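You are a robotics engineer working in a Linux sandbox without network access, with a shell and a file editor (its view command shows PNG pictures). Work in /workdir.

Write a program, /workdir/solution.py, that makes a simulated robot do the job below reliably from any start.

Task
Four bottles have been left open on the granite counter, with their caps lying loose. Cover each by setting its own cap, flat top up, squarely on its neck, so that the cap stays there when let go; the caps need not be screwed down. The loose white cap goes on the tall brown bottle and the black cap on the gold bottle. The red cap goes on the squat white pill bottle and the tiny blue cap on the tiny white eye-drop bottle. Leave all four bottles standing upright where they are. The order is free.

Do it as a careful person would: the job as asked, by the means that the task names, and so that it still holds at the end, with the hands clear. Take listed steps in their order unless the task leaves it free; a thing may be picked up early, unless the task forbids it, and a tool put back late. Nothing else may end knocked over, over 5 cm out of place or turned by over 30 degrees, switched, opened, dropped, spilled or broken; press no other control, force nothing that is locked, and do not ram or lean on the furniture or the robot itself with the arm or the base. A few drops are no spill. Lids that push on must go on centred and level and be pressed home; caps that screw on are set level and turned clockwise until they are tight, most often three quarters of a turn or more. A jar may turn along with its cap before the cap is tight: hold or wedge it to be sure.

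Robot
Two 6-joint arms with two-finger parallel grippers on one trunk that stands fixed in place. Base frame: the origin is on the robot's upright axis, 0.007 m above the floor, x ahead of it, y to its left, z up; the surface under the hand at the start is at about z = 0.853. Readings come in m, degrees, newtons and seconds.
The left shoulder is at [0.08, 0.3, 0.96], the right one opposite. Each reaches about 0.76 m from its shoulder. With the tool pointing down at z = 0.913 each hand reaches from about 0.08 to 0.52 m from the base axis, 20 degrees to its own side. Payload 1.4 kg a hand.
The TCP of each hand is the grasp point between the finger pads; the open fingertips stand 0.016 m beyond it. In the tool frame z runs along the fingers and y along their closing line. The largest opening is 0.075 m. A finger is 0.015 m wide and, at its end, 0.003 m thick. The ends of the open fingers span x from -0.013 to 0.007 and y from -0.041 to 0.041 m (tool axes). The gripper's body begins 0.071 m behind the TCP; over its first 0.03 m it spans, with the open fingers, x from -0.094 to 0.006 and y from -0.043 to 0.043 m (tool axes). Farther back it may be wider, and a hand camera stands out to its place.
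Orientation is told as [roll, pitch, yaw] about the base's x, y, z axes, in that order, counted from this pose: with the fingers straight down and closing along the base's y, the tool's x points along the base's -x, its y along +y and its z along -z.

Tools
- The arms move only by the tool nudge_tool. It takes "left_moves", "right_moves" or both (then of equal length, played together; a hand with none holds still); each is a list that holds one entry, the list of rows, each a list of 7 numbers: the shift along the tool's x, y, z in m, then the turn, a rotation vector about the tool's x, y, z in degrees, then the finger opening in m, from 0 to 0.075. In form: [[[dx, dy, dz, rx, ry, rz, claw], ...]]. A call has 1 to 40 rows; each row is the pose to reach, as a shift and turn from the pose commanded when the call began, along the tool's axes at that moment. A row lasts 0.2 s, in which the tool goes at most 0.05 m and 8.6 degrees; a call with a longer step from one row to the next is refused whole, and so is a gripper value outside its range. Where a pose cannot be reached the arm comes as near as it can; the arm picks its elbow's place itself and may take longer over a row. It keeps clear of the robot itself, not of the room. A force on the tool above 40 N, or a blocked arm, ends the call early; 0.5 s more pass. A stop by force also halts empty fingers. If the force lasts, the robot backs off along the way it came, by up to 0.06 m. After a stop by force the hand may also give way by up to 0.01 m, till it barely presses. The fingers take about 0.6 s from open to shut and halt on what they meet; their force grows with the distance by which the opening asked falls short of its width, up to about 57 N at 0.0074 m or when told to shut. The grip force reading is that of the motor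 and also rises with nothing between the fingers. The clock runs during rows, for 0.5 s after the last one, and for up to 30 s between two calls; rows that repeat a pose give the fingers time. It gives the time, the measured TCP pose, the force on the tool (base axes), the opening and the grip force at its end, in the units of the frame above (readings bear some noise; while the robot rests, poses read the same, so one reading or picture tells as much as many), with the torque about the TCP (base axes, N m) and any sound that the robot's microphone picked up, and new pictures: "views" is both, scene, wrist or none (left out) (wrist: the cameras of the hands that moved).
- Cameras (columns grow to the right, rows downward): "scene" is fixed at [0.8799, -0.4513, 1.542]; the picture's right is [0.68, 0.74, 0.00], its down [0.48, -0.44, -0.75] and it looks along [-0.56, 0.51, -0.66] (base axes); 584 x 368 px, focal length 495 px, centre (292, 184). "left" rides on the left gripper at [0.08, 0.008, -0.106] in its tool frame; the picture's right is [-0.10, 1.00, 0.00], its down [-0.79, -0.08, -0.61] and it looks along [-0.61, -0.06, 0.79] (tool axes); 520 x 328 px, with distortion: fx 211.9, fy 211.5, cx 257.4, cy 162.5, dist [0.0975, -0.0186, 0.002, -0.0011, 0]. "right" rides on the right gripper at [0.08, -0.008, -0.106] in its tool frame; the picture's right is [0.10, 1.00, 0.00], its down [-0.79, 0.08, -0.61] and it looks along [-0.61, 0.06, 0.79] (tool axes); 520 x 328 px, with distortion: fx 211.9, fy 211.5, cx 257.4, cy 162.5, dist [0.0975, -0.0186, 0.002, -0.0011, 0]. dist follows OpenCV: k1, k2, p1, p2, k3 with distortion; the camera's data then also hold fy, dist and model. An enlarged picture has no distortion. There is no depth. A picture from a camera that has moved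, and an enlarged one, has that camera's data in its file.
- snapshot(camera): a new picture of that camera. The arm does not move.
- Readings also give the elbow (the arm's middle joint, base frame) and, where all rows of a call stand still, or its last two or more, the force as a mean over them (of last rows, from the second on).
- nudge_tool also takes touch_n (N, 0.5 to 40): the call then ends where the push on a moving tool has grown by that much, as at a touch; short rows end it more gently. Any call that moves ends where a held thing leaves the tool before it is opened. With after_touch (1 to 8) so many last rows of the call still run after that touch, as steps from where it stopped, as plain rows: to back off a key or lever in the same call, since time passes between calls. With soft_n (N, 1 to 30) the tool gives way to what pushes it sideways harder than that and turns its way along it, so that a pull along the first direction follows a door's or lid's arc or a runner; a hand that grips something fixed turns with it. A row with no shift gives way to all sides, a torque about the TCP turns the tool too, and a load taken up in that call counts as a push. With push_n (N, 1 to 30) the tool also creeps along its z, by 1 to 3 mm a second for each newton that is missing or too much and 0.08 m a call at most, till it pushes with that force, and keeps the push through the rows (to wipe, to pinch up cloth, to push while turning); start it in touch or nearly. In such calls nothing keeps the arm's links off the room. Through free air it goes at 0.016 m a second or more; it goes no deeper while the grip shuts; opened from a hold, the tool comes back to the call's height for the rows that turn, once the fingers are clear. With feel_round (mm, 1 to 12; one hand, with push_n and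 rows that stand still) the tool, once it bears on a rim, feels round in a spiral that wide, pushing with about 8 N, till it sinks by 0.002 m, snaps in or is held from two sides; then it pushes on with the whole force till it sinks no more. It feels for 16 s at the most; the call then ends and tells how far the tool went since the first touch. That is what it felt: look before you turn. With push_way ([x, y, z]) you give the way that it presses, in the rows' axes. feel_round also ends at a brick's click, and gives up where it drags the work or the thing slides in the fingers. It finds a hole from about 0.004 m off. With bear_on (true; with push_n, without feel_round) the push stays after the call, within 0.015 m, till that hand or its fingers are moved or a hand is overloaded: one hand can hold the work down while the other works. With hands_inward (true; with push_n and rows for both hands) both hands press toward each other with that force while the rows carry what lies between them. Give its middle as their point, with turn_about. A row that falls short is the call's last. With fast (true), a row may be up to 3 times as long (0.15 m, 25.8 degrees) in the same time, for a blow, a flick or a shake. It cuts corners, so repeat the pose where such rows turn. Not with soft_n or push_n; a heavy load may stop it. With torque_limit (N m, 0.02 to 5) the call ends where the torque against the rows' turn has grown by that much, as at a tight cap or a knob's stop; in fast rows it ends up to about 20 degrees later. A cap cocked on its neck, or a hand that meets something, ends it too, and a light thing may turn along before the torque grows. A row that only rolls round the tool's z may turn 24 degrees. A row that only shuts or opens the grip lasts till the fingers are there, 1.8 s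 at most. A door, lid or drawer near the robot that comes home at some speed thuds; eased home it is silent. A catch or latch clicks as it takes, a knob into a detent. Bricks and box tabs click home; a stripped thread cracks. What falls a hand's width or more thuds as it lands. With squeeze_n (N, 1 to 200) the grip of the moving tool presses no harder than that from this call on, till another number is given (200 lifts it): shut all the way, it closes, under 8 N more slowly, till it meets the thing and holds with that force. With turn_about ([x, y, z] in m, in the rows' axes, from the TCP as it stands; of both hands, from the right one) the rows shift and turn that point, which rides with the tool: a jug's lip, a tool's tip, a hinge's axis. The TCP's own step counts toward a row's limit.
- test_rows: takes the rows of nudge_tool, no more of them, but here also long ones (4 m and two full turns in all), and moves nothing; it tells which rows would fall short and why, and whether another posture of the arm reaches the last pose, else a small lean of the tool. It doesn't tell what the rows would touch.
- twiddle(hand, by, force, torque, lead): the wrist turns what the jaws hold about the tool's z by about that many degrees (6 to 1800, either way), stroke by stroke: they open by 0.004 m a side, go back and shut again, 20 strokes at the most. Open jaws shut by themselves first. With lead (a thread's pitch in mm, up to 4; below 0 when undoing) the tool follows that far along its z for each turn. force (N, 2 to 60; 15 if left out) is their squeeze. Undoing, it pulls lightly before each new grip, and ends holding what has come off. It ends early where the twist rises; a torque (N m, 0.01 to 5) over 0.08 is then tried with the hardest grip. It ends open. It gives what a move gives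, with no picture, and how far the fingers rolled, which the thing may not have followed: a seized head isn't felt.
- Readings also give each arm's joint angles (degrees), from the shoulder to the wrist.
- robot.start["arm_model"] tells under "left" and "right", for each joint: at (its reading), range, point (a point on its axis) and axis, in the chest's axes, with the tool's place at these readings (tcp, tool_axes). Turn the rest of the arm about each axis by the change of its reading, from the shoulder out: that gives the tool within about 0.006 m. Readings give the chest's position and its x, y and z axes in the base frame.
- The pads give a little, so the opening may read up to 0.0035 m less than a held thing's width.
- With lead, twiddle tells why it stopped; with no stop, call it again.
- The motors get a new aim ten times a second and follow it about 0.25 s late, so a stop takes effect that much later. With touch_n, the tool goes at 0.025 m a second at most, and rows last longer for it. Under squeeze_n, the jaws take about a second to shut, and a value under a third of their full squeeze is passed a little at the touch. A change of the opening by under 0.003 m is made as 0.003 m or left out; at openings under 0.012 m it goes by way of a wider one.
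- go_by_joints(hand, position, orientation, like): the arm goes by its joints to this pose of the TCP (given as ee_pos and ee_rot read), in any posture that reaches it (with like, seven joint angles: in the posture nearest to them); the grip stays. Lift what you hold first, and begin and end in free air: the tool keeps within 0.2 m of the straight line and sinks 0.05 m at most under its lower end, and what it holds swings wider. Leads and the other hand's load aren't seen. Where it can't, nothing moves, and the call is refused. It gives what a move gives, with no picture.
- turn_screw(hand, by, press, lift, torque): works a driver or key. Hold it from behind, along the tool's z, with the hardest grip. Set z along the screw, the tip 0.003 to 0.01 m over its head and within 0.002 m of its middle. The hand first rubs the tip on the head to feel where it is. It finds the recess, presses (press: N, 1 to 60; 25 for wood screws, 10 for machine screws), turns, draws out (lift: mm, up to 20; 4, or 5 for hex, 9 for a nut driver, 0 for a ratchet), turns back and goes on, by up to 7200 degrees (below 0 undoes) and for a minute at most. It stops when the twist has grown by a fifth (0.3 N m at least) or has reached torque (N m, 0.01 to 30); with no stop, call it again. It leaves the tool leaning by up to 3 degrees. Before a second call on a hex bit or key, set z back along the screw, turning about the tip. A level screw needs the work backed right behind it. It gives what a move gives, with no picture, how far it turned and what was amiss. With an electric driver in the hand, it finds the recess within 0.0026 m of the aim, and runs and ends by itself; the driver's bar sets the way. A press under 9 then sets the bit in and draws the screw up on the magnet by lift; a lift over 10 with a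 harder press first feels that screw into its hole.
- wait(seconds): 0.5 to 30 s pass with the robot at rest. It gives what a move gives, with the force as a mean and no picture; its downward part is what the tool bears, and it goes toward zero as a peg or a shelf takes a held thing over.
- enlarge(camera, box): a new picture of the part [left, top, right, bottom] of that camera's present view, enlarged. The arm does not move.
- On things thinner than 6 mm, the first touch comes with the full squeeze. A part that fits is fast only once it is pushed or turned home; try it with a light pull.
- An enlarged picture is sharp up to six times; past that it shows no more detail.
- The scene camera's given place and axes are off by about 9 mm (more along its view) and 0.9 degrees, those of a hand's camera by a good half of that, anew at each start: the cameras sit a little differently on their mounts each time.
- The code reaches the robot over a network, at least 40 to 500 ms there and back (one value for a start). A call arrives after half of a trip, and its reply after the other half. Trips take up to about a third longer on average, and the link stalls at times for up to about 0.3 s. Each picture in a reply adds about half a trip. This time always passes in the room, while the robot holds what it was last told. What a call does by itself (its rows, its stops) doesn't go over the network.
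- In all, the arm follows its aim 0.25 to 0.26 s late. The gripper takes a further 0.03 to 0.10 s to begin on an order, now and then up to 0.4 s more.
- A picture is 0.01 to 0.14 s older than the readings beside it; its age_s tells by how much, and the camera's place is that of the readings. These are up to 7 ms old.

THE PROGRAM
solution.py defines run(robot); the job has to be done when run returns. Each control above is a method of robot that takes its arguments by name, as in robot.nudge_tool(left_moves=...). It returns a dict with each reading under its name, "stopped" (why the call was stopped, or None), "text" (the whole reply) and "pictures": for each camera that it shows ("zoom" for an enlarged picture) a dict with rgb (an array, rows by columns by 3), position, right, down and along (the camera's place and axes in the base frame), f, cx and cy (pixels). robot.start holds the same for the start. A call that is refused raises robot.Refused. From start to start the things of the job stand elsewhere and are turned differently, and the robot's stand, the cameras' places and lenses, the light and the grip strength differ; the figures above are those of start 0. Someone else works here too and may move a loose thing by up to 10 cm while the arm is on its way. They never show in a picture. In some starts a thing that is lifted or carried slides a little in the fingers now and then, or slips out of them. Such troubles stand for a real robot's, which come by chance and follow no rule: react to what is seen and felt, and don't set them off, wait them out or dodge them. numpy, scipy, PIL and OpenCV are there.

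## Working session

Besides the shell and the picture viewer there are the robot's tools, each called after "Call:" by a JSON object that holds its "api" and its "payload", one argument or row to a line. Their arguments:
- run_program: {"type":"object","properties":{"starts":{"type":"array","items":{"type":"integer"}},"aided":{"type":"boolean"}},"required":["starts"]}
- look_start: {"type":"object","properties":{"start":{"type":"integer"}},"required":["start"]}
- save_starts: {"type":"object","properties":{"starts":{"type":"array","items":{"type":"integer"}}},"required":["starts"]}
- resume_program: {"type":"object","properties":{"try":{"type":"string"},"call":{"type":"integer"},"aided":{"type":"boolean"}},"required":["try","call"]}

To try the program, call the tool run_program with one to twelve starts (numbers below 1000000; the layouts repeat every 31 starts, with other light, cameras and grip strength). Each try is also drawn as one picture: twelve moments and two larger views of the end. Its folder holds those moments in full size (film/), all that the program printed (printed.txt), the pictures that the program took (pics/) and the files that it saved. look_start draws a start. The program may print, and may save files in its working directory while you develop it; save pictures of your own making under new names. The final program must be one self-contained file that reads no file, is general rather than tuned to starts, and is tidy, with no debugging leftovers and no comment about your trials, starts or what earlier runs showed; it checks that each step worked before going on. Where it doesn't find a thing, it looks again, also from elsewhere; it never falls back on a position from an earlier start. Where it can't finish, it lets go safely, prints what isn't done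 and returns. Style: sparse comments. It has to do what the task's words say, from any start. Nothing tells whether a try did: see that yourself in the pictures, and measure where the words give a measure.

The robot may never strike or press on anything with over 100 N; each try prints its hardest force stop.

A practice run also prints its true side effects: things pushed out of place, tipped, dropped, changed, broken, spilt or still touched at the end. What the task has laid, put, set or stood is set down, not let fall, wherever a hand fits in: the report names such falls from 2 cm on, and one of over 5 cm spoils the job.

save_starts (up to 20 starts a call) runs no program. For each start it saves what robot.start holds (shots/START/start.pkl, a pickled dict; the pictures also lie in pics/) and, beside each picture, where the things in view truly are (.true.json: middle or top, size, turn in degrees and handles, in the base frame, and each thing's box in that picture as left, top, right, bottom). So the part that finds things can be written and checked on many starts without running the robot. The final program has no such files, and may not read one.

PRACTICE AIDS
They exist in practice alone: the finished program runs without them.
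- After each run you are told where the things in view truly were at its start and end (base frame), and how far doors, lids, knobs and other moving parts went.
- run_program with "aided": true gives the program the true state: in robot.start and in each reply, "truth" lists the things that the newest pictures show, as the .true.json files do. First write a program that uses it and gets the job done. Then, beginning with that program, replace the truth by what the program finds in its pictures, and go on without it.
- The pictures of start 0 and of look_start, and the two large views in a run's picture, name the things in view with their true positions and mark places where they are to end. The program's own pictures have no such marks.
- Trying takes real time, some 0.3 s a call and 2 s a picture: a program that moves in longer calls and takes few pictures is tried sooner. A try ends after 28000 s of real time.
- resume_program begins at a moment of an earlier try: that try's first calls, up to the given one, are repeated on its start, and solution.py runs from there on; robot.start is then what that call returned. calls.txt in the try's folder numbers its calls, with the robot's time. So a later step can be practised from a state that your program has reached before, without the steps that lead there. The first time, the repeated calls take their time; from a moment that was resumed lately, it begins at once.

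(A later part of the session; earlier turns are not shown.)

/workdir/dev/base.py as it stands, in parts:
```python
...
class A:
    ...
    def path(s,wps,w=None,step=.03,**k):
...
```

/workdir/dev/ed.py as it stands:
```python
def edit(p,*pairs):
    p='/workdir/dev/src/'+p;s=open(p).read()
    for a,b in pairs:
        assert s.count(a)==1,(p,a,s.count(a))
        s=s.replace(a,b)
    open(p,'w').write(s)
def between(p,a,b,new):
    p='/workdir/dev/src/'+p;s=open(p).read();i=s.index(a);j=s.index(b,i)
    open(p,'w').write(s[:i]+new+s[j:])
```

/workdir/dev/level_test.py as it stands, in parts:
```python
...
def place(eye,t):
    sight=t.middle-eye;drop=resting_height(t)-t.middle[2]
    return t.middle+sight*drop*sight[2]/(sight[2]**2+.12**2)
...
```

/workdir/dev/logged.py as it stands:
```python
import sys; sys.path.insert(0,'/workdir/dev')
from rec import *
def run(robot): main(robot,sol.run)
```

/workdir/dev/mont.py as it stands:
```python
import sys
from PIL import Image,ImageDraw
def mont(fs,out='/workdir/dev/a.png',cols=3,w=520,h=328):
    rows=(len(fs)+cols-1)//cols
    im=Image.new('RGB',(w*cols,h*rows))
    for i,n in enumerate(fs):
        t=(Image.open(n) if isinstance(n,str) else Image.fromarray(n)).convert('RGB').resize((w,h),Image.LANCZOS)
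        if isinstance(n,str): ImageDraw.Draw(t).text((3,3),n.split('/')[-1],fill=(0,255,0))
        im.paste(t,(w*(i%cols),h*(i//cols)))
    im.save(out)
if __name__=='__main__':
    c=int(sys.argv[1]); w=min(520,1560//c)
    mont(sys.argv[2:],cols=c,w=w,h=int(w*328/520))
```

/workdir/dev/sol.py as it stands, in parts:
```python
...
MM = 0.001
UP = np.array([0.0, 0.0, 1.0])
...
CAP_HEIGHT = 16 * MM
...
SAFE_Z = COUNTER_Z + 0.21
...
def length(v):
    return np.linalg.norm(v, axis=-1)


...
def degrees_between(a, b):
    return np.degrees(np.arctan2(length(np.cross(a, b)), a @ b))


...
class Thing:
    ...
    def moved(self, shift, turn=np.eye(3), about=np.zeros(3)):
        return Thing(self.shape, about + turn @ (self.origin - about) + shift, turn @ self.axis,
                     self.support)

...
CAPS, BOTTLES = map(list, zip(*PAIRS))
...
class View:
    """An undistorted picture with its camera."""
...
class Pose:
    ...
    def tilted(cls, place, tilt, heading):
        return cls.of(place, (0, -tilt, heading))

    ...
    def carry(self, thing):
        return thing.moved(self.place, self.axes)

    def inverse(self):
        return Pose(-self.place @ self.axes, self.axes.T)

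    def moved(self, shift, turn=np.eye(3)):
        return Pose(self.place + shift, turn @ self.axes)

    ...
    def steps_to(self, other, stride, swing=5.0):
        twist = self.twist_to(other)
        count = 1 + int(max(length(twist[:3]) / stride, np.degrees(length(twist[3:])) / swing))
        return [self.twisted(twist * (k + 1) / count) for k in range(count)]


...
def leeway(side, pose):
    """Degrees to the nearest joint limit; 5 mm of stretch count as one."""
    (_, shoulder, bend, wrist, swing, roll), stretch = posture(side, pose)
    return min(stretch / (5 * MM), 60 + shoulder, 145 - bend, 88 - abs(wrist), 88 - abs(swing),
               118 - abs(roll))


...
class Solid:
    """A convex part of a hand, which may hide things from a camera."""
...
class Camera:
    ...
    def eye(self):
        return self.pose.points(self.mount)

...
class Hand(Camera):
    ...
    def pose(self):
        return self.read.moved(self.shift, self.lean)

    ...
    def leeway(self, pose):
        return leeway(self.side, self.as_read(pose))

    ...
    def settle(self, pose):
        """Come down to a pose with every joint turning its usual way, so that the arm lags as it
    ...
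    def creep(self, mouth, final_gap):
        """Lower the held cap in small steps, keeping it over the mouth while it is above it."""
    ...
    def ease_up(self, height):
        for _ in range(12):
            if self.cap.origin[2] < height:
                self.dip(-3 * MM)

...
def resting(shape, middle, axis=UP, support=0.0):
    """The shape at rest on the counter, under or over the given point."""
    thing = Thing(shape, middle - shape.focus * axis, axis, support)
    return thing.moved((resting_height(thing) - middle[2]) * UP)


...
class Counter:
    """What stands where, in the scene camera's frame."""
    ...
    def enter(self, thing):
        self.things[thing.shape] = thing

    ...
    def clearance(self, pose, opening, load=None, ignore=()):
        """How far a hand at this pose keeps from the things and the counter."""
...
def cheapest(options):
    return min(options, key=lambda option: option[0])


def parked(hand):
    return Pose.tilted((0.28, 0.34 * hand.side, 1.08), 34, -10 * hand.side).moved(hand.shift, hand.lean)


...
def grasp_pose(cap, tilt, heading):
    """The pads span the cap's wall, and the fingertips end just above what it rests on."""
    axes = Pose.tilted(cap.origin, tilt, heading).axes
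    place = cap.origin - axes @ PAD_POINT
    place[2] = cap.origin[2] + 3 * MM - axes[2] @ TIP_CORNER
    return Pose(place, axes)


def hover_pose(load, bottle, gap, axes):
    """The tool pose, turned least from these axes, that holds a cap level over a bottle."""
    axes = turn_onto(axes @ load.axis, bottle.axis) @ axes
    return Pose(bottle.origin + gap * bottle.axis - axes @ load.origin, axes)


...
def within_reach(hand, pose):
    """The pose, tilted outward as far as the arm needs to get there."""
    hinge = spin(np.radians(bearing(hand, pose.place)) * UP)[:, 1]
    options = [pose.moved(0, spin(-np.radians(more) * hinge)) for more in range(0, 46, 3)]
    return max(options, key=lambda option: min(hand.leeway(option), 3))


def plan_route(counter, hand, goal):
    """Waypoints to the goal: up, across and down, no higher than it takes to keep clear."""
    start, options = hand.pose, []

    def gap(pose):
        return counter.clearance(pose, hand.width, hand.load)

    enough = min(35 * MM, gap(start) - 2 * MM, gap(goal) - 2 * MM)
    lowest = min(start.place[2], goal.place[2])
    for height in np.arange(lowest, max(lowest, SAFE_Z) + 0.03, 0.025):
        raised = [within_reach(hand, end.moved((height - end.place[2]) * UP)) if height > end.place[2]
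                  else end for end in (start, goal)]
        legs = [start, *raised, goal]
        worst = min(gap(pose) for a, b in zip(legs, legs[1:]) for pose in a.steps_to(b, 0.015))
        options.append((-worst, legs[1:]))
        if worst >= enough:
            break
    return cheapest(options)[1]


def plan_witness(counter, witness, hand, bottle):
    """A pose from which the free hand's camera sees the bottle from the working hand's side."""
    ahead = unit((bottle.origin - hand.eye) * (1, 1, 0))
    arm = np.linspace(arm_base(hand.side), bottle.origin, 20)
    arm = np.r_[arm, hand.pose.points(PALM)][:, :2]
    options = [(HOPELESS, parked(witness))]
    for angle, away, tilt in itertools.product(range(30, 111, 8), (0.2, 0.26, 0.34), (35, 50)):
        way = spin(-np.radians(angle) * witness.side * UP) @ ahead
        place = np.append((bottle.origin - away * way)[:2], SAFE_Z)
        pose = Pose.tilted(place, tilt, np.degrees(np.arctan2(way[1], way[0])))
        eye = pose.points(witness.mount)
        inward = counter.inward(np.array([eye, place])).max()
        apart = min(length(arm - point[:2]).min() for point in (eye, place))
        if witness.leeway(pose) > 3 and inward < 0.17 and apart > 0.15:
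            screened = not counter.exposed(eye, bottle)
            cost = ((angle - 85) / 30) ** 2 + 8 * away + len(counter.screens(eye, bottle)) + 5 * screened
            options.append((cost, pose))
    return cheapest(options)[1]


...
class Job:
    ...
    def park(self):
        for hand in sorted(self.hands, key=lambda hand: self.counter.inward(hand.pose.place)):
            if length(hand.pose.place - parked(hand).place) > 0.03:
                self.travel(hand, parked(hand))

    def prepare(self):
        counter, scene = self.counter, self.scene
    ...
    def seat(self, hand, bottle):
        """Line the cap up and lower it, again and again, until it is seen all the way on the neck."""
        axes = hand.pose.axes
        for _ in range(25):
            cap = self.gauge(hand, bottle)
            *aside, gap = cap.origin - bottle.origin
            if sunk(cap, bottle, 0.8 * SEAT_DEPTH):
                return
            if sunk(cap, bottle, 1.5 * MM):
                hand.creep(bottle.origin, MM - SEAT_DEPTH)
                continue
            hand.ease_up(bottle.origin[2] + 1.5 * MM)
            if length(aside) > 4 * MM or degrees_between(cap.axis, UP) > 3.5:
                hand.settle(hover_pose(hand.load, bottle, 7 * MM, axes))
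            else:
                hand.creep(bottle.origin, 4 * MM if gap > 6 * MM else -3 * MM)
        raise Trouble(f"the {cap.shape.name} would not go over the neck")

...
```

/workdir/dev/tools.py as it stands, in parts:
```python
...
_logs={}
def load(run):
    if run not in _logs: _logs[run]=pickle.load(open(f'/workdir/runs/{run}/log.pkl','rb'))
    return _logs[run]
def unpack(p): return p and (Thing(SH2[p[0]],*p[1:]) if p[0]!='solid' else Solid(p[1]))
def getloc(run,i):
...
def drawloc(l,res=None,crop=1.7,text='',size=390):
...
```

Call:
{"api": "run_program", "payload": {
  "starts": [158,155,161,163,166],
  "aided": true
}}

```text
start 158: the program ran to its end; ended at 8548 s after 10072 calls; force stops 0; side effects: peroxide tipped; peroxide was pushed out of place; pain relief/cap was dropped, not set down; eye drops/cap was dropped, not set down; peroxide/cap was dropped, not set down; picture: runs/025_start158/film.png
truly, at the start (base frame, m): eye drops cap middle [0.488, 0.259, 0.867], turned -2.0 degrees; eye drops middle [0.664, 0.201, 0.888], turned -112.0 degrees; pain relief cap middle [0.482, 0.099, 0.867], turned -2.0 degrees; pain relief middle [0.652, 0.11, 0.895], turned 1.0 degrees; fish oil cap middle [0.466, -0.061, 0.867], turned -2.0 degrees; fish oil middle [0.47, 0.005, 0.91], turned 160.0 degrees; peroxide cap middle [0.479, -0.241, 0.867], turned -2.0 degrees; peroxide middle [0.544, -0.115, 0.933], turned -116.0 degrees; third oak chest top drawer middle [0.663, -0.354, 0.75], slid to 0.0 (shut 0.0, open 0.42); makeup brush middle [0.708, -0.27, 0.87], turned 83.0 degrees; toothbrush middle [0.717, 0.22, 0.869], turned 86.0 degrees; night guard middle [0.728, 0.361, 0.864], turned 18.0 degrees; calcium tablet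 middle [0.689, -0.471, 0.866], turned -2.0 degrees; pill dish middle [0.701, -0.46, 0.864], turned -2.0 degrees; calcium tablet middle [0.713, -0.472, 0.866], turned 38.0 degrees; first oak chest top drawer middle [0.693, 0.456, 0.75], slid to 0.0 (shut 0.0, open 0.42)
truly, at the end (base frame, m): eye drops cap middle [0.768, 0.229, 0.869], turned -98.0 degrees; eye drops middle [0.664, 0.201, 0.888], turned -112.0 degrees; pain relief cap middle [0.798, 0.141, 0.873], turned 79.0 degrees; pain relief middle [0.652, 0.111, 0.896], turned 1.0 degrees; fish oil cap middle [0.471, 0.004, 0.96], turned -20.0 degrees; fish oil middle [0.471, 0.004, 0.91], turned 160.0 degrees; peroxide cap middle [0.46, -0.311, 0.867], turned -102.0 degrees; peroxide middle [0.468, -0.178, 0.891], turned -50.0 degrees
truly, parts that move: third oak chest top drawer slides from 0 (shut) to 420 (open) mm: 0 at the start, 0 to 0 on the way, 0 at the end; first oak chest top drawer slides from 0 (shut) to 420 (open) mm: 0 at the start, 0 to 0 on the way, 0 at the end; third oak chest third drawer slides from 0 (shut) to 420 (open) mm: 0 at the start, 0 to 0 on the way, 0 at the end; watch band link turns from -30 (shut) to 30 (open) degrees: 0 at the start, 0 to 0 on the way, -0 at the end; blue sunday lid turns from 0 (shut) to 115 (open) degrees: -0 at the start, -0 to -0 on the way, -0 at the end; blue monday lid turns from 0 (shut) to 115 (open) degrees: -0 at the start, -0 to -0 on the way, -0 at the end; blue tuesday lid turns from 0 (shut) to 115 (open) degrees: -0 at the start, -0 to -0 on the way, -0 at the end; blue wednesday lid turns from 0 (shut) to 115 (open) degrees: -0 at the start, -0 to -0 on the way, -0 at the end
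[slip_carry white cap z 191]
Setback: the white cap slipped out of the fingers.
[slip_carry blue cap z 98]
Setback: the blue cap slipped out of the fingers.
[slip_neck red cap z 100]
Setback: the red cap slipped out of the fingers.
[slip_lift black cap z 31]
Setback: the black cap slipped out of the fingers.
Setback: the white cap would not go over the neck.
Setback: the white cap would not go over the neck.
Setback: the white cap would not go over the neck.
SETDOWN; black cap 4; Setback: the white cap is not seen where it was.
Setback: the white cap would not go over the neck.
Setback: the white cap would not go over the neck.
Setback: the white cap would not go over the neck.
SETDOWN; Setback: the white cap is not seen where it was.
Setback: the white cap would not go over the neck.
Setback: the white cap would not go over the neck.
SETDOWN; Not done: the red cap is not seen on the pill bottle.
Not done: the blue cap is not seen on the eye-drop bottle.
Not done: the white cap is not seen on the brown bottle.

start 155: the program ran to its end; ended at 4353 s after 4575 calls; force stops 0; side effects: fish oil/cap was dropped, not set down; eye drops/cap was dropped, not set down; picture: runs/025_start155/film.png
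truly, at the start (base frame, m): eye drops cap middle [0.472, 0.205, 0.872], turned -5.0 degrees; eye drops middle [0.549, 0.191, 0.893], turned -177.0 degrees; pain relief cap middle [0.457, 0.046, 0.872], turned -5.0 degrees; pain relief middle [0.564, -0.089, 0.9], turned -41.0 degrees; fish oil cap middle [0.432, -0.113, 0.872], turned -5.0 degrees; fish oil middle [0.591, -0.211, 0.915], turned -37.0 degrees; peroxide cap middle [0.435, -0.294, 0.872], turned -5.0 degrees; peroxide middle [0.465, -0.194, 0.938], turned -108.0 degrees; makeup brush middle [0.662, -0.335, 0.875], turned 80.0 degrees; third oak chest top drawer middle [0.611, -0.416, 0.755], slid to 0.0 (shut 0.0, open 0.42); calcium tablet middle [0.633, -0.511, 0.871], turned 75.0 degrees; first oak chest top drawer middle [0.687, 0.39, 0.755], slid to 0.0 (shut 0.0, open 0.42); toothbrush middle [0.698, 0.153, 0.874], turned 83.0 degrees; calcium tablet middle [0.631, -0.535, 0.871], turned -5.0 degrees; pill dish middle [0.644, -0.524, 0.869], turned -5.0 degrees; calcium tablet middle [0.657, -0.514, 0.871], turned 115.0 degrees
truly, at the end (base frame, m): eye drops cap middle [0.445, -0.094, 0.872], turned -174.0 degrees; eye drops middle [0.555, 0.189, 0.893], turned -177.0 degrees; pain relief cap middle [0.563, -0.091, 0.936], turned -39.0 degrees; pain relief middle [0.563, -0.091, 0.901], turned -41.0 degrees; fish oil cap middle [0.568, -0.142, 0.882], turned 81.0 degrees; fish oil middle [0.591, -0.211, 0.915], turned -37.0 degrees; peroxide cap middle [0.464, -0.195, 1.011], turned -34.0 degrees; peroxide middle [0.464, -0.195, 0.938], turned -108.0 degrees; makeup brush middle [0.662, -0.335, 0.875], turned 80.0 degrees; calcium tablet middle [0.633, -0.511, 0.871], turned 75.0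 degrees; calcium tablet middle [0.631, -0.535, 0.871], turned -5.0 degrees
truly, parts that move: third oak chest top drawer slides from 0 (shut) to 420 (open) mm: 0 at the start, 0 to 0 on the way, 0 at the end; first oak chest top drawer slides from 0 (shut) to 420 (open) mm: 0 at the start, 0 to 0 on the way, 0 at the end; blue monday lid turns from 0 (shut) to 115 (open) degrees: -0 at the start, -0 to -0 on the way, -0 at the end; blue tuesday lid turns from 0 (shut) to 115 (open) degrees: -0 at the start, -0 to -0 on the way, -0 at the end; second oak cupboard drawer slides from 0 (shut) to 420 (open) mm: 0 at the start, 0 to 0 on the way, 0 at the end; watch band link turns from -30 (shut) to 30 (open) degrees: -0 at the start, -0 to -0 on the way, -0 at the end; watch band link turns from -30 (shut) to 30 (open) degrees: -0 at the start, -0 to -0 on the way, -0 at the end; watch band link turns from -30 (shut) to 30 (open) degrees: 0 at the start, 0 to 0 on the way, 0 at the end
[slip_neck blue cap z 80]
Setback: the blue cap slipped out of the fingers.
[slip_lift red cap z 19]
Setback: the red cap slipped out of the fingers.
Setback: the white cap is not seen where it was.
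[slip_carry black cap z 194]
Setback: the black cap slipped out of the fingers.
Setback: the fingers did not close on the blue cap.
red cap 9; Setback: the white cap is not seen where it was.
Setback: the fingers did not close on the blue cap.
white cap 7; Setback: the fingers did not close on the blue cap.
Setback: the fingers did not close on the blue cap.
Setback: the fingers did not close on the blue cap.
Setback: the blue cap would not go over the neck.
Setback: the blue cap would not go over the neck.
Setback: the blue cap would not go over the neck.
SETDOWN; Setback: the blue cap slipped out of the fingers.
Not done: the black cap is not seen on the gold bottle.
Not done: the blue cap is not seen on the eye-drop bottle.

start 161: the program ran to its end; ended at 2315 s after 2913 calls; force stops 3, the hardest at 44 N; side effects: peroxide tipped; peroxide was pushed out of place; fish oil/cap was dropped, not set down; pain relief/cap was dropped, not set down; picture: runs/025_start161/film.png
truly, at the start (base frame, m): eye drops cap middle [0.493, 0.296, 0.871], turned 5.0 degrees; eye drops middle [0.544, 0.414, 0.892], turned -92.0 degrees; pain relief cap middle [0.508, 0.137, 0.871], turned 5.0 degrees; pain relief middle [0.478, 0.193, 0.9], turned -142.0 degrees; fish oil cap middle [0.513, -0.024, 0.871], turned 5.0 degrees; fish oil middle [0.512, 0.069, 0.915], turned 67.0 degrees; peroxide cap middle [0.55, -0.201, 0.871], turned 5.0 degrees; peroxide middle [0.619, -0.091, 0.937], turned -36.0 degrees; third oak chest top drawer middle [0.746, -0.289, 0.755], slid to 0.0 (shut 0.0, open 0.42); makeup brush middle [0.781, -0.2, 0.874], turned 90.0 degrees; pill dish middle [0.798, -0.389, 0.868], turned 5.0 degrees; first oak chest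 top drawer middle [0.671, 0.518, 0.755], slid to 0.0 (shut 0.0, open 0.42); third oak chest third drawer middle [0.743, -0.289, 0.601], slid to 0.0 (shut 0.0, open 0.42)
truly, at the end (base frame, m): eye drops cap middle [0.542, 0.412, 0.92], turned 18.0 degrees; eye drops middle [0.542, 0.412, 0.892], turned -92.0 degrees; pain relief cap middle [0.475, 0.193, 0.935], turned 14.0 degrees; pain relief middle [0.475, 0.193, 0.9], turned -142.0 degrees; fish oil cap middle [0.515, 0.021, 0.871], turned 6.0 degrees; fish oil middle [0.512, 0.069, 0.915], turned 67.0 degrees; peroxide cap middle [0.509, -0.208, 0.871], turned 44.0 degrees; peroxide middle [0.526, -0.121, 0.895], turned -68.0 degrees
truly, parts that move: third oak chest top drawer slides from 0 (shut) to 420 (open) mm: 0 at the start, 0 to 0 on the way, 0 at the end; first oak chest top drawer slides from 0 (shut) to 420 (open) mm: 0 at the start, 0 to 0 on the way, 0 at the end; third oak chest third drawer slides from 0 (shut) to 420 (open) mm: 0 at the start, 0 to 0 on the way, 0 at the end; second oak cupboard drawer slides from 0 (shut) to 420 (open) mm: 0 at the start, 0 to 0 on the way, 0 at the end; watch band link turns from -30 (shut) to 30 (open) degrees: -0 at the start, -0 to -0 on the way, -0 at the end; watch band link turns from -30 (shut) to 30 (open) degrees: 0 at the start, 0 to 0 on the way, 0 at the end; watch band link turns from -30 (shut) to 30 (open) degrees: -0 at the start, -0 to -0 on the way, -0 at the end; watch band link turns from -30 (shut) to 30 (open) degrees: 0 at the start, 0 to 0 on the way, 0 at the end
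[slip_lift blue cap z 30]
Setback: the blue cap slipped out of the fingers.
[slip_carry black cap z 148]
Setback: the black cap slipped out of the fingers.
[slip_neck white cap z 172]
Setback: the white cap slipped out of the fingers.
[slip_carry red cap z 110]
Setback: the red cap slipped out of the fingers.
blue cap 4; red cap 4; Setback: the black cap is not seen where it was.
Setback: the white cap would not go over the neck.
Setback: the white cap would not go over the neck.
SETDOWN; Setback: the black cap is not seen where it was.
Setback: the right arm was stopped: stopped in row 8 (right hand): the force on the tool passed its limit at 44 N (the readings are from after the stop); the commanded pose is now the measured one.
Setback: the right arm was stopped: stopped in row 8 (right hand): the force on the tool passed its limit at 42 N (the readings are from after the stop); the commanded pose is now the measured one.
Setback: the right arm was stopped: stopped in row 8 (right hand): the force on the tool passed its limit at 42 N (the readings are from after the stop); the commanded pose is now the measured one.
Not done: the black cap is not seen on the gold bottle.
Not done: the white cap is not seen on the brown bottle.

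start 163: the program ran to its end; ended at 1413 s after 1514 calls; force stops 0; side effects: eye drops tipped; eye drops was pushed out of place; picture: runs/025_start163/film.png
truly, at the start (base frame, m): eye drops cap middle [0.498, 0.178, 0.866], turned -4.0 degrees; eye drops middle [0.669, 0.048, 0.887], turned 114.0 degrees; pain relief cap middle [0.486, 0.018, 0.866], turned -4.0 degrees; pain relief middle [0.513, 0.084, 0.894], turned 53.0 degrees; fish oil cap middle [0.464, -0.141, 0.866], turned -4.0 degrees; fish oil middle [0.584, -0.118, 0.909], turned 131.0 degrees; peroxide cap middle [0.471, -0.322, 0.866], turned -4.0 degrees; peroxide middle [0.584, -0.303, 0.932], turned -164.0 degrees; third oak chest top drawer middle [0.65, -0.441, 0.749], slid to 0.0 (shut 0.0, open 0.42); night guard middle [0.741, 0.271, 0.863], turned 16.0 degrees; first oak chest top drawer middle [0.71, 0.367, 0.749], slid to 0.0 (shut 0.0, open 0.42); calcium tablet middle [0.674, -0.535, 0.865], turned 76.0 degrees; toothbrush middle [0.725, 0.131, 0.868], turned 84.0 degrees; calcium tablet middle [0.672, -0.559, 0.865], turned -4.0 degrees; pill dish middle [0.685, -0.548, 0.863], turned -4.0 degrees; ring dish middle [0.718, -0.099, 0.868], turned -4.0 degrees
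truly, at the end (base frame, m): eye drops cap middle [0.498, 0.176, 0.866], turned 179.0 degrees; eye drops middle [0.636, 0.076, 0.871], turned 50.0 degrees; pain relief cap middle [0.512, 0.083, 0.929], turned -3.0 degrees; pain relief middle [0.512, 0.083, 0.894], turned 53.0 degrees; fish oil cap middle [0.581, -0.119, 0.959], turned -3.0 degrees; fish oil middle [0.581, -0.119, 0.909], turned 131.0 degrees; peroxide cap middle [0.582, -0.303, 1.004], turned -4.0 degrees; peroxide middle [0.582, -0.303, 0.932], turned -164.0 degrees
truly, parts that move: third oak chest top drawer slides from 0 (shut) to 420 (open) mm: 0 at the start, 0 to 0 on the way, 0 at the end; first oak chest top drawer slides from 0 (shut) to 420 (open) mm: 0 at the start, 0 to 0 on the way, 0 at the end; blue sunday lid turns from 0 (shut) to 115 (open) degrees: -0 at the start, -0 to -0 on the way, -0 at the end; blue monday lid turns from 0 (shut) to 115 (open) degrees: -0 at the start, -0 to -0 on the way, -0 at the end; blue tuesday lid turns from 0 (shut) to 115 (open) degrees: -0 at the start, -0 to -0 on the way, -0 at the end; second oak cupboard drawer slides from 0 (shut) to 420 (open) mm: 0 at the start, 0 to 0 on the way, 0 at the end; watch band link turns from -30 (shut) to 30 (open) degrees: -0 at the start, -0 to -0 on the way, -0 at the end; watch band link turns from -30 (shut) to 30 (open) degrees: 0 at the start, 0 to 0 on the way, 0 at the end
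[slip_carry white cap z 147]
Setback: the white cap slipped out of the fingers.
[slip_neck black cap z 127]
Setback: the black cap slipped out of the fingers.
[slip_lift red cap z 26]
Setback: the red cap slipped out of the fingers.
[slip_carry blue cap z 119]
Setback: the blue cap slipped out of the fingers.
white cap 5; Setback: the gold bottle is not seen where it was.
red cap 7; Setback: the blue cap would not go over the neck.
SETDOWN; black cap 4; Not done: the blue cap is not seen on the eye-drop bottle.

start 166: the program ran to its end; ended at 2592 s after 2879 calls; force stops 0; side effects: none; picture: runs/025_start166/film.png
truly, at the start (base frame, m): eye drops cap middle [0.479, 0.193, 0.862], turned -3.0 degrees; eye drops middle [0.606, 0.228, 0.883], turned 174.0 degrees; pain relief cap middle [0.469, 0.033, 0.862], turned -3.0 degrees; pain relief middle [0.589, 0.09, 0.89], turned 38.0 degrees; fish oil cap middle [0.45, -0.126, 0.862], turned -3.0 degrees; fish oil middle [0.604, -0.105, 0.905], turned -1.0 degrees; peroxide cap middle [0.459, -0.307, 0.862], turned -3.0 degrees; peroxide middle [0.453, -0.236, 0.928], turned -107.0 degrees; first oak chest top drawer middle [0.688, 0.385, 0.745], slid to 0.0 (shut 0.0, open 0.42); toothbrush middle [0.707, 0.149, 0.864], turned 85.0 degrees; third oak chest top drawer middle [0.639, -0.424, 0.745], slid to 0.0 (shut 0.0, open 0.42); makeup brush middle [0.687, -0.341, 0.865], turned 82.0 degrees; yellow sponge middle [0.799, 0.188, 0.869]; first oak chest third drawer middle [0.684, 0.385, 0.592], slid to 0.0 (shut 0.0, open 0.42); gold ring middle [0.709, 0.019, 0.857], turned -3.0 degrees; calcium tablet middle [0.663, -0.542, 0.861], turned -3.0 degrees
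truly, at the end (base frame, m): eye drops cap middle [0.466, 0.011, 0.862], turned -111.0 degrees; eye drops middle [0.611, 0.228, 0.883], turned 174.0 degrees; pain relief cap middle [0.586, 0.089, 0.925], turned 5.0 degrees; pain relief middle [0.586, 0.089, 0.89], turned 38.0 degrees; fish oil cap middle [0.604, -0.105, 0.955], turned 6.0 degrees; fish oil middle [0.604, -0.105, 0.905], turned -1.0 degrees; peroxide cap middle [0.451, -0.237, 1.0], turned -70.0 degrees; peroxide middle [0.451, -0.237, 0.928], turned -107.0 degrees
truly, parts that move: first oak chest top drawer slides from 0 (shut) to 420 (open) mm: 0 at the start, 0 to 0 on the way, 0 at the end; third oak chest top drawer slides from 0 (shut) to 420 (open) mm: 0 at the start, 0 to 0 on the way, 0 at the end; first oak chest third drawer slides from 0 (shut) to 420 (open) mm: 0 at the start, 0 to 0 on the way, 0 at the end; second oak cupboard drawer slides from 0 (shut) to 420 (open) mm: 0 at the start, 0 to 0 on the way, 0 at the end; watch band link turns from -30 (shut) to 30 (open) degrees: -0 at the start, -0 to -0 on the way, -0 at the end; watch band link turns from -30 (shut) to 30 (open) degrees: -0 at the start, -0 to -0 on the way, -0 at the end; watch band link turns from -30 (shut) to 30 (open) degrees: 0 at the start, 0 to 0 on the way, 0 at the end; watch band link turns from -30 (shut) to 30 (open) degrees: 0 at the start, 0 to 0 on the way, 0 at the end
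[slip_carry blue cap z 104]
Setback: the blue cap slipped out of the fingers.
[slip_lift red cap z 24]
Setback: the red cap slipped out of the fingers.
[slip_carry black cap z 129]
Setback: the black cap slipped out of the fingers.
Setback: the white cap is not seen where it was.
[slip_neck blue cap z 78]
Setback: the blue cap slipped out of the fingers.
red cap 9; Setback: the white cap is not seen where it was.
Setback: the blue cap would not go over the neck.
Setback: the blue cap would not go over the neck.
Setback: the blue cap would not go over the neck.
SETDOWN; Setback: the white cap is not seen where it was.
Setback: the fingers did not get down round the blue cap.
white cap 4; Setback: the fingers did not get down round the blue cap.
Setback: the fingers did not get down round the blue cap.
Setback: the fingers did not get down round the blue cap.
Not done: the blue cap is not seen on the eye-drop bottle.
```

```bash
cd /workdir; for r in 161:peroxide 163:"eye drops"; do f=runs/025_start${r%%:*}/log.txt; n=$(grep -nE "TRUTH moved ${r##*:} \[.*\] (9|8)[0-9]$" $f | head -1 | cut -d: -f1); echo == $r $n; sed -n "$((n-75)),$((n+2))p" $f | grep -vE "reg True|  L[0-9]" | cut -c1-150; done; grep -h "reg " runs/025_*/log.txt | awk '{print $6}' | sort -n | awk '{a[NR]=$1} END{print NR,a[int(NR*.5)],a[int(NR*.9)],a[int(NR*.97)],a[int(NR*.99)],a[int(NR*.997)]}'
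```

```text
== 161:peroxide 1221
1539.0 c1965 GAUGE [-0.4 -0.4  0.4] [ 0.4 -0.5] s0.76 load [ 9.  -0.2 17.4] 48 true [0. 0. 1.] 179 0
1561.2 c1993 creep -3.0 -> [ 2.3  0.6 -0.3] n 24 lee 2.0 w38.3
1561.2 c1996 GAUGE [2.3 0.2 0.3] [-0.  -0.4] s0.79 load [ 9.  -0.2 17.4] 48 true [2. 0. 1.] 179 0
1612.6 c2061 creep -3.0 -> [1.  0.  0.7] n 60 lee 2.1 w38.3
1612.6 c2064 GAUGE [1.1 0.7 0.4] [ 0.3 -0.6] s0.80 load [ 8.9 -0.2 17.6] 48 true [1. 1. 1.] 179 0
1635.0 c2092 creep -3.0 -> [2.7 1.  0.2] n 26 lee 1.9 w38.3
1635.0 c2095 GAUGE [3.3 1.  0.4] [ 0.2 -0.4] s0.81 load [ 9.  -0.2 17.5] 49 true [3. 1. 1.] 179 0
1664.1 c2132 creep -3.0 -> [1.  0.4 0.3] n 30 lee 1.8 w38.3
1664.1 c2135 GAUGE [-0.3  0.2  0.3] [-0.2 -0.6] s0.79 load [ 9.2 -0.2 17. ] 48 true [0. 0. 1.] 179 0
1705.1 c2187 creep -3.0 -> [1.2 1.3 0.3] n 48 lee 1.8 w38.2
1705.1 c2190 GAUGE [2.5 1.  0.4] [-0.  -0.4] s0.81 load [ 8.9 -0.2 17.7] 48 true [2. 1. 1.] 179 0
1737.6 c2231 creep -3.0 -> [ 1.2  0.5 -0.3] n 37 lee 1.9 w38.2
1737.6 c2234 GAUGE [1.  0.4 0.4] [ 0.3 -0.7] s0.79 load [ 9.  -0.3 17.3] 48 true [1. 0. 1.] 179 0
1759.2 c2261 creep -3.0 -> [0.8 0.2 0.3] n 24 lee 1.8 w38.2
1759.2 c2264 GAUGE [1.2 0.5 0.4] [ 0.4 -0.7] s0.77 load [ 8.9 -0.3 17.6] 48 true [1. 0. 1.] 179 0
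1795.2 c2310 creep -3.0 -> [0.  0.3 0.3] n 41 lee 1.7 w38.2
1795.2 c2313 GAUGE [0.5 0.  0.3] [ 0.5 -0.5] s0.74 load [ 8.9 -0.4 17.5] 48 true [1. 0. 1.] 179 0
1842.7 c2374 creep -3.0 -> [0.1 0.3 0.8] n 55 lee 1.8 w38.2
1842.7 c2374 PRINT Setback: the white cap would not go over the neck.
1842.7 c2374 SURVEY
1846.7 c2375 follow left [1077, 1077] [ 285.1  350.3 1077.2] [ -0.2 -34.4 -10.5] err [ 0.8 -0.3  0.2] w74.5
1851.2 c2376 TRUTH moved peroxide [-82. -57. -42.] 90
1851.2 c2376 follow right [1025, 1081] [ 282.3 -331.  1081. ] [  1.7 -36.5   9. ] err [-1.5 -2.9  3.1] w38.2
== 163:eye drops 959
970.8 c1006 GAUGE [ 0.5 -0.9 -0.2] [-0.3 -0.4] s0.77 load [11.2  0.4 13.9] 53 true [ 1. -2.  0.] 179 0
981.9 c1017 TRUTH moved eye drops [1. 0. 0.] 2
990.9 c1027 creep -3.0 -> [ 0.4  0.5 -0.6] n 16 lee 3.8 w18.9
990.9 c1030 GAUGE [ 0.3 -0.1 -0.3] [ 0.9 -1. ] s0.77 load [11.   0.5 14.1] 54 true [ 1. -1.  0.] 179 1
995.9 c1034 TRUTH moved eye drops [-1.  0.  0.] 2
996.8 c1035 TRUTH moved eye drops [1. 0. 0.] 0
1005.4 c1045 TRUTH moved eye drops [-1.  1.  0.] 2
1012.3 c1053 TRUTH moved eye drops [1. 0. 0.] 2
1019.2 c1061 TRUTH moved eye drops [1. 0. 0.] 3
1020.1 c1062 TRUTH moved eye drops [-1.  0.  0.] 0
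1021.8 c1064 creep -3.0 -> [-0.7 -0.1 -0.1] n 28 lee 4.0 w18.9
1021.8 c1067 GAUGE [-1.   0.3 -0.2] [-0.5 -0.5] s0.78 load [11.   0.3 14.1] 52 true [0. 0. 0.] 179 0
1045.3 c1092 creep -3.0 -> [ 0.5 -0.1 11.6] n 13 lee 4.1 w18.9
1045.3 c1095 GAUGE [ 0.9 -0.1 10.7] [-0.9 -0.4] s0.70 load [10.9  0.5 14.5] 53 true [ 1. -1. 11.] 178 0
1049.3 c1098 creep 4.0 -> [-0.2 -0.4  3.7] n 3 lee 4.1 w18.9
1049.3 c1101 GAUGE [-0.3 -0.4  2.7] [-0.5 -0.6] s0.73 load [10.8  0.4 14.5] 53 true [ 0. -1.  3.] 179 0
1057.6 c1109 creep -3.0 -> [ 1.2 -0.6 -1.8] n 8 lee 3.9 w18.9
1057.6 c1112 GAUGE [ 0.8 -0.5 -0.2] [-1.4 -0.2] s0.79 load [10.9  0.9 14.2] 52 true [ 1. -1.  0.] 179 0
1068.5 c1123 TRUTH moved eye drops [1. 0. 0.] 2
1069.3 c1124 TRUTH moved eye drops [-1.  0.  0.] 0
1071.0 c1126 TRUTH moved eye drops [1. 0. 0.] 2
1071.9 c1127 TRUTH moved eye drops [-1.  0.  0.] 0
1073.6 c1129 creep -3.0 -> [-0.3 -0.4 -0.4] n 11 lee 3.8 w18.9
1073.6 c1132 GAUGE [-0.8 -0.9 -0.2] [-0.6  0.1] s0.76 load [10.9  0.3 14.3] 52 true [ 0. -1.  0.] 179 0
1077.1 c1134 TRUTH moved eye drops [1. 0. 0.] 2
1103.8 c1165 creep -3.0 -> [ 0.6 -0.2  5.3] n 24 lee 4.0 w18.9
1103.8 c1168 GAUGE [1.1 0.1 4.4] [ 0.9 -1.1] s0.71 load [10.8  0.4 14.2] 55 true [ 2. -1.  5.] 178 0
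1112.5 c1176 TRUTH moved eye drops [ 2. -1.  0.] 4
1113.3 c1177 TRUTH moved eye drops [-2.  1.  0.] 1
1116.8 c1181 creep -3.0 -> [ 3.6 -1.6 -0.8] n 13 lee 4.0 w18.9
1116.8 c1181 PRINT Setback: the blue cap would not go over the neck.
1116.8 c1181 SURVEY
1120.5 c1182 follow right [1074, 1077] [ 270.2 -336.1 1077.6] [  1.3 -31.4   7.1] err [ 1.3 -3.3  7.5] w74.8
1126.0 c1183 TRUTH moved eye drops [-35.  29. -16.] 90
1126.0 c1183 follow left [932, 1053] [ 258.7  340.4 1053. ] [ -0.2 -28.5 -10.4] err [8.3 6.  3.8] w18.9
3352 0.4 1.6 3.5 9.4 17.6
```

```bash
cd /workdir && for f in runs/02[0134]_*/log.txt runs/018*/log.txt; do awk '/creep -3.0/{n++} /SEATED/{printf "%d ",n;n=0} END{print ""}' $f; done | tr ' ' '\n' | grep . | sort -n | uniq -c
cd dev; python3 - <<'E'
from sol import *
for x in (.40,.43,.46,.49,.52):
  for y in (.3,.15,0):
    cap=resting(CAPS[0],np.array([x,y,0.]))
    o=[]
    for sw in (0,45,90):
        b=np.degrees(np.arctan2(y-.3,x-.06))
        ts=[t for t in range(-40,110,2) if leeway(1,grasp_pose(cap,t,b+sw))>2]
        o.append((sw,min(ts,default=None),max(ts,default=None)))
    print(x,y,o)
E
```

```text
      1 0
     65 1
     12 2
      6 3
      1 4
      1 5
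      1 6
0.4 0.3 [(0, -10, 54), (45, -14, 82), (90, -40, 48)]
0.4 0.15 [(0, -6, 60), (45, -10, 88), (90, -40, 46)]
0.4 0 [(0, 4, 88), (45, 4, 92), (90, -22, 24)]
0.43 0.3 [(0, -6, 60), (45, -10, 88), (90, -40, 48)]
0.43 0.15 [(0, -2, 68), (45, -6, 90), (90, -40, 42)]
0.43 0 [(0, 8, 90), (45, 8, 94), (90, None, None)]
0.46 0.3 [(0, -2, 68), (45, -6, 90), (90, -40, 42)]
0.46 0.15 [(0, 2, 82), (45, 0, 92), (90, -36, 36)]
0.46 0 [(0, 12, 92), (45, 14, 96), (90, None, None)]
0.49 0.3 [(0, 2, 86), (45, 0, 92), (90, -34, 36)]
0.49 0.15 [(0, 6, 88), (45, 4, 92), (90, -20, 22)]
0.49 0 [(0, 16, 96), (45, 20, 98), (90, None, None)]
0.52 0.3 [(0, 6, 88), (45, 6, 94), (90, -14, 18)]
0.52 0.15 [(0, 10, 92), (45, 10, 94), (90, None, None)]
0.52 0 [(0, 22, 98), (45, 26, 100), (90, None, None)]
```

```bash
cd /workdir/dev && cat > flips.py <<'E'
from tools import *
import tools,os
R=[]
for run in sorted(glob.glob('../runs/025_*')):
    run=os.path.basename(run);tools._logs.clear();D=load(run);seen=set()
    for i,l in enumerate(D['locs']):
        n=l['guess'][0];t=l['truth'].get(n)
        if 'cap' in n and t and t['tilt']>45 and l['caller']=='sight' and length(l['res'][1][:2]-t['centre'][:2])<.04:
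            cam=D['views'][l['views'][0][0]][1];d=length(l['views'][0][1]-l['res'][1])
            key=(n,cam,round(d/.08),tuple(np.round(t['centre'],2)))
            if key in seen: continue
            seen.add(key);g=getloc(run,i)
            v=g['view'];R.append(dict(run=run,i=i,n=n,cam=cam,d=d,tilt=t['tilt'],res=l['res'],others=l['others'],view=(v.rgb.astype(np.uint8),v.eye,v.axes,v.f,v.centre),truth=t))
pickle.dump(R,open('flips.pkl','wb'))
import collections
print(collections.Counter((r['n'],r['cam']=='scene',round(r['tilt']/90)) for r in R))
E
python3 flips.py; du -sh ../runs/025*; df -h /workdir | tail -1
```

```text
Counter({('peroxide cap', False, 2): 16, ('eye drops cap', False, 2): 15, ('eye drops cap', False, 1): 14, ('pain relief cap', False, 1): 7, ('fish oil cap', False, 1): 5, ('eye drops cap', True, 2): 5, ('peroxide cap', True, 2): 4, ('fish oil cap', True, 1): 2, ('eye drops cap', True, 1): 2, ('pain relief cap', True, 1): 2})
1.1G	../runs/025_start155
1.3G	../runs/025_start158
573M	../runs/025_start161
368M	../runs/025_start163
453M	../runs/025_start166
/dev/vda        252G   14G   68G  17% /
```

```bash
cd /workdir/dev && python3 - <<'E'
from tools import *
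R=pickle.load(open('flips.pkl','rb'))
ims=[]
for r in sorted(R,key=lambda r:(-round(r['tilt']/90),r['n'],r['d']))[::2]:
    l=dict(view=View(*r['view']),res=unpack(r['res']),cam=r['cam'],others=[Solid(np.array(list(itertools.product((-9,9),repeat=3)),float))])
    ims.append(drawloc(l,crop=2.0,text='%s %d %.2f'%(r['cam'][0],r['tilt'],r['d']),size=170))
mont(ims,cols=9,w=170,h=170)
E
```

```text
(no output)
```

View /workdir/dev/a.png

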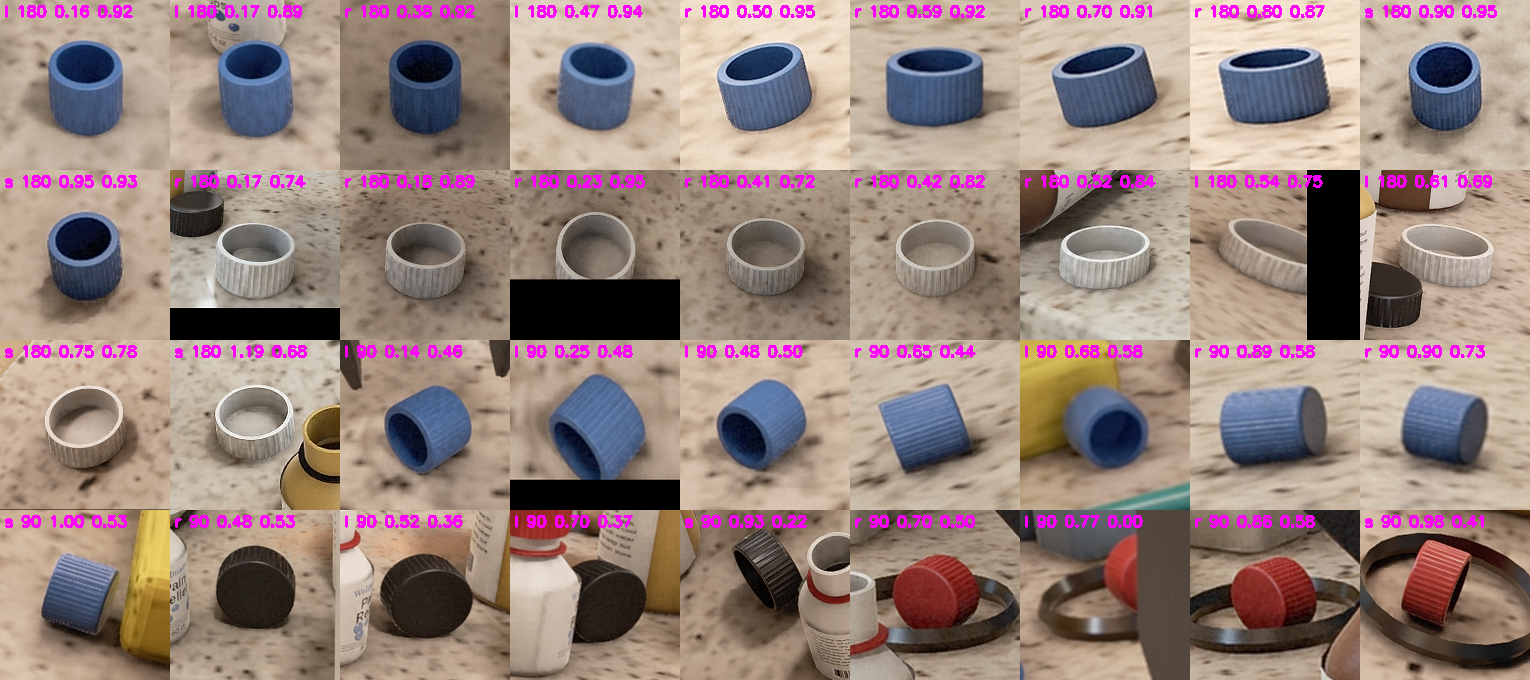

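```bash
cd /workdir/dev && python3 - <<'E'
from ed import *
between('70_plan.py','def plan_route','def plan_witness','''def plan_route(counter, hand, goal):
    """Waypoints to the goal: up, across and down, no higher than it takes to keep clear."""
    start, options = hand.pose, []

    def gap(a, b):
        return min(counter.clearance(pose, hand.width, hand.load) for pose in a.steps_to(b, 0.015))

    enough = min(35 * MM, gap(start, start) - 2 * MM, gap(goal, goal) - 2 * MM)
    lowest = min(start.place[2], goal.place[2])
    for height in np.arange(lowest, max(lowest, SAFE_Z) + 0.03, 0.025):
        top, over = (within_reach(hand, end.moved((height - end.place[2]) * UP))
                     if height > end.place[2] else end for end in (start, goal))
        lack = max(enough - min(gap(start, top), gap(over, goal)),
                   max(enough, 18 * MM) - min(gap(top, top), gap(top, over)))
        options.append((lack, [top, top, over, goal]))
        if lack <= 0:
            break
    return cheapest(options)[1]


''')
edit('80_job.py',('''            if length(hand.pose.place - parked(hand).place) > 0.03:
''','''            if length(hand.pose.place - parked(hand).place) > 0.03:
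                if hand.load:
                    hand.ease_up(hand.cap.origin[2] + CAP_HEIGHT)
'''),
('''        axes = hand.pose.axes
        for _ in range(25):
''','''        axes, tries = hand.pose.axes, 0
        for _ in range(25):
'''),
('''            if length(aside) > 4 * MM or degrees_between(cap.axis, UP) > 3.5:
                hand.settle(hover_pose(hand.load, bottle, 7 * MM, axes))
            else:
                hand.creep(bottle.origin, 4 * MM if gap > 6 * MM else -3 * MM)
''','''            if tries == 7:
                break
            if length(aside) > 4 * MM or degrees_between(cap.axis, UP) > 3.5:
                hand.settle(hover_pose(hand.load, bottle, 7 * MM, axes))
            elif gap > 6 * MM:
                hand.creep(bottle.origin, 4 * MM)
            else:
                hand.creep(bottle.origin, -3 * MM)
                tries += 1
'''))
E
./build.sh; cp sol.py keep/v2_dev.py; cp logged.py ../solution.py; cd ..; python3 -c "import solution"; cd dev; cat plan_test.py | head -40; python3 - <<'E'
from sol import *
class H:
    side=1;width=.038;shift=np.zeros(3);lean=np.eye(3)
    def leeway(s,p): return leeway(1,p)
c=Counter();b=resting(BOTTLES[3],np.array([.58,.1,0]));c.enter(b)
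cap=resting(CAPS[3],np.array([.48,.2,0]));h=H();h.load=grasp_pose(cap,46,0).inverse().carry(cap)
h.pose=hover_pose(h.load,b,0,Pose.tilted(b.origin,46,-20).axes)
print(h.pose.place,[p.place for p in plan_route(c,h,parked(h))])
E
```

```text
from tools import *
import os,time;os.chdir('/workdir')
from lay import truth
class R: pass
for s in map(int,sys.argv[1:]):
    r=R();r.start=pickle.load(open(f'shots/{s}/start.pkl','rb'));T=truth(s)
    job=Job(r);C=job.counter
    if len([n for n in SH if n in T])<8: print(s,'partial');continue
    for n in SH: C.things[SH[n]]=resting(SH[n],true_thing(T,n).middle)
    for h in job.hands: h.shift=np.array([0,0,COUNTER_Z-T['peroxide']['foot_top_z'][0]])
    a=np.radians(T['fish oil cap']['yaw']);inw=np.array([np.cos(a),np.sin(a),0])
    C.edge=(C.things[SH['fish oil cap']].origin-.062*inw,inw)
    t0=time.time();o=[]
    for c,b in PAIRS:
        cost,h,g=plan_transfer(C,job.hands,C.things[c],C.things[b])
        tilt=round(degrees_between(g.axes[:,2],-UP));load=g.inverse().carry(C.things[c]);p=plan_place(C,h,load,C.things[b])[1]
        o.append('%s%d c%4.1f gap%2.0f/%2.0f lee%2.0f'%(h.name[0],tilt,cost,C.clearance(g,jaw_room(c),None,[c])*1000,C.clearance(p,jaw_room(c),load,[b])*1000,h.leeway(p)))
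    print('%2d'%s,' | '.join(o),round(time.time()-t0,1))
[0.57386999 0.10223114 1.02371123] [array([0.57386999, 0.10223114, 1.04871123]), array([0.57386999, 0.10223114, 1.04871123]), array([0.28, 0.34, 1.08]), array([0.28, 0.34, 1.08])]
```

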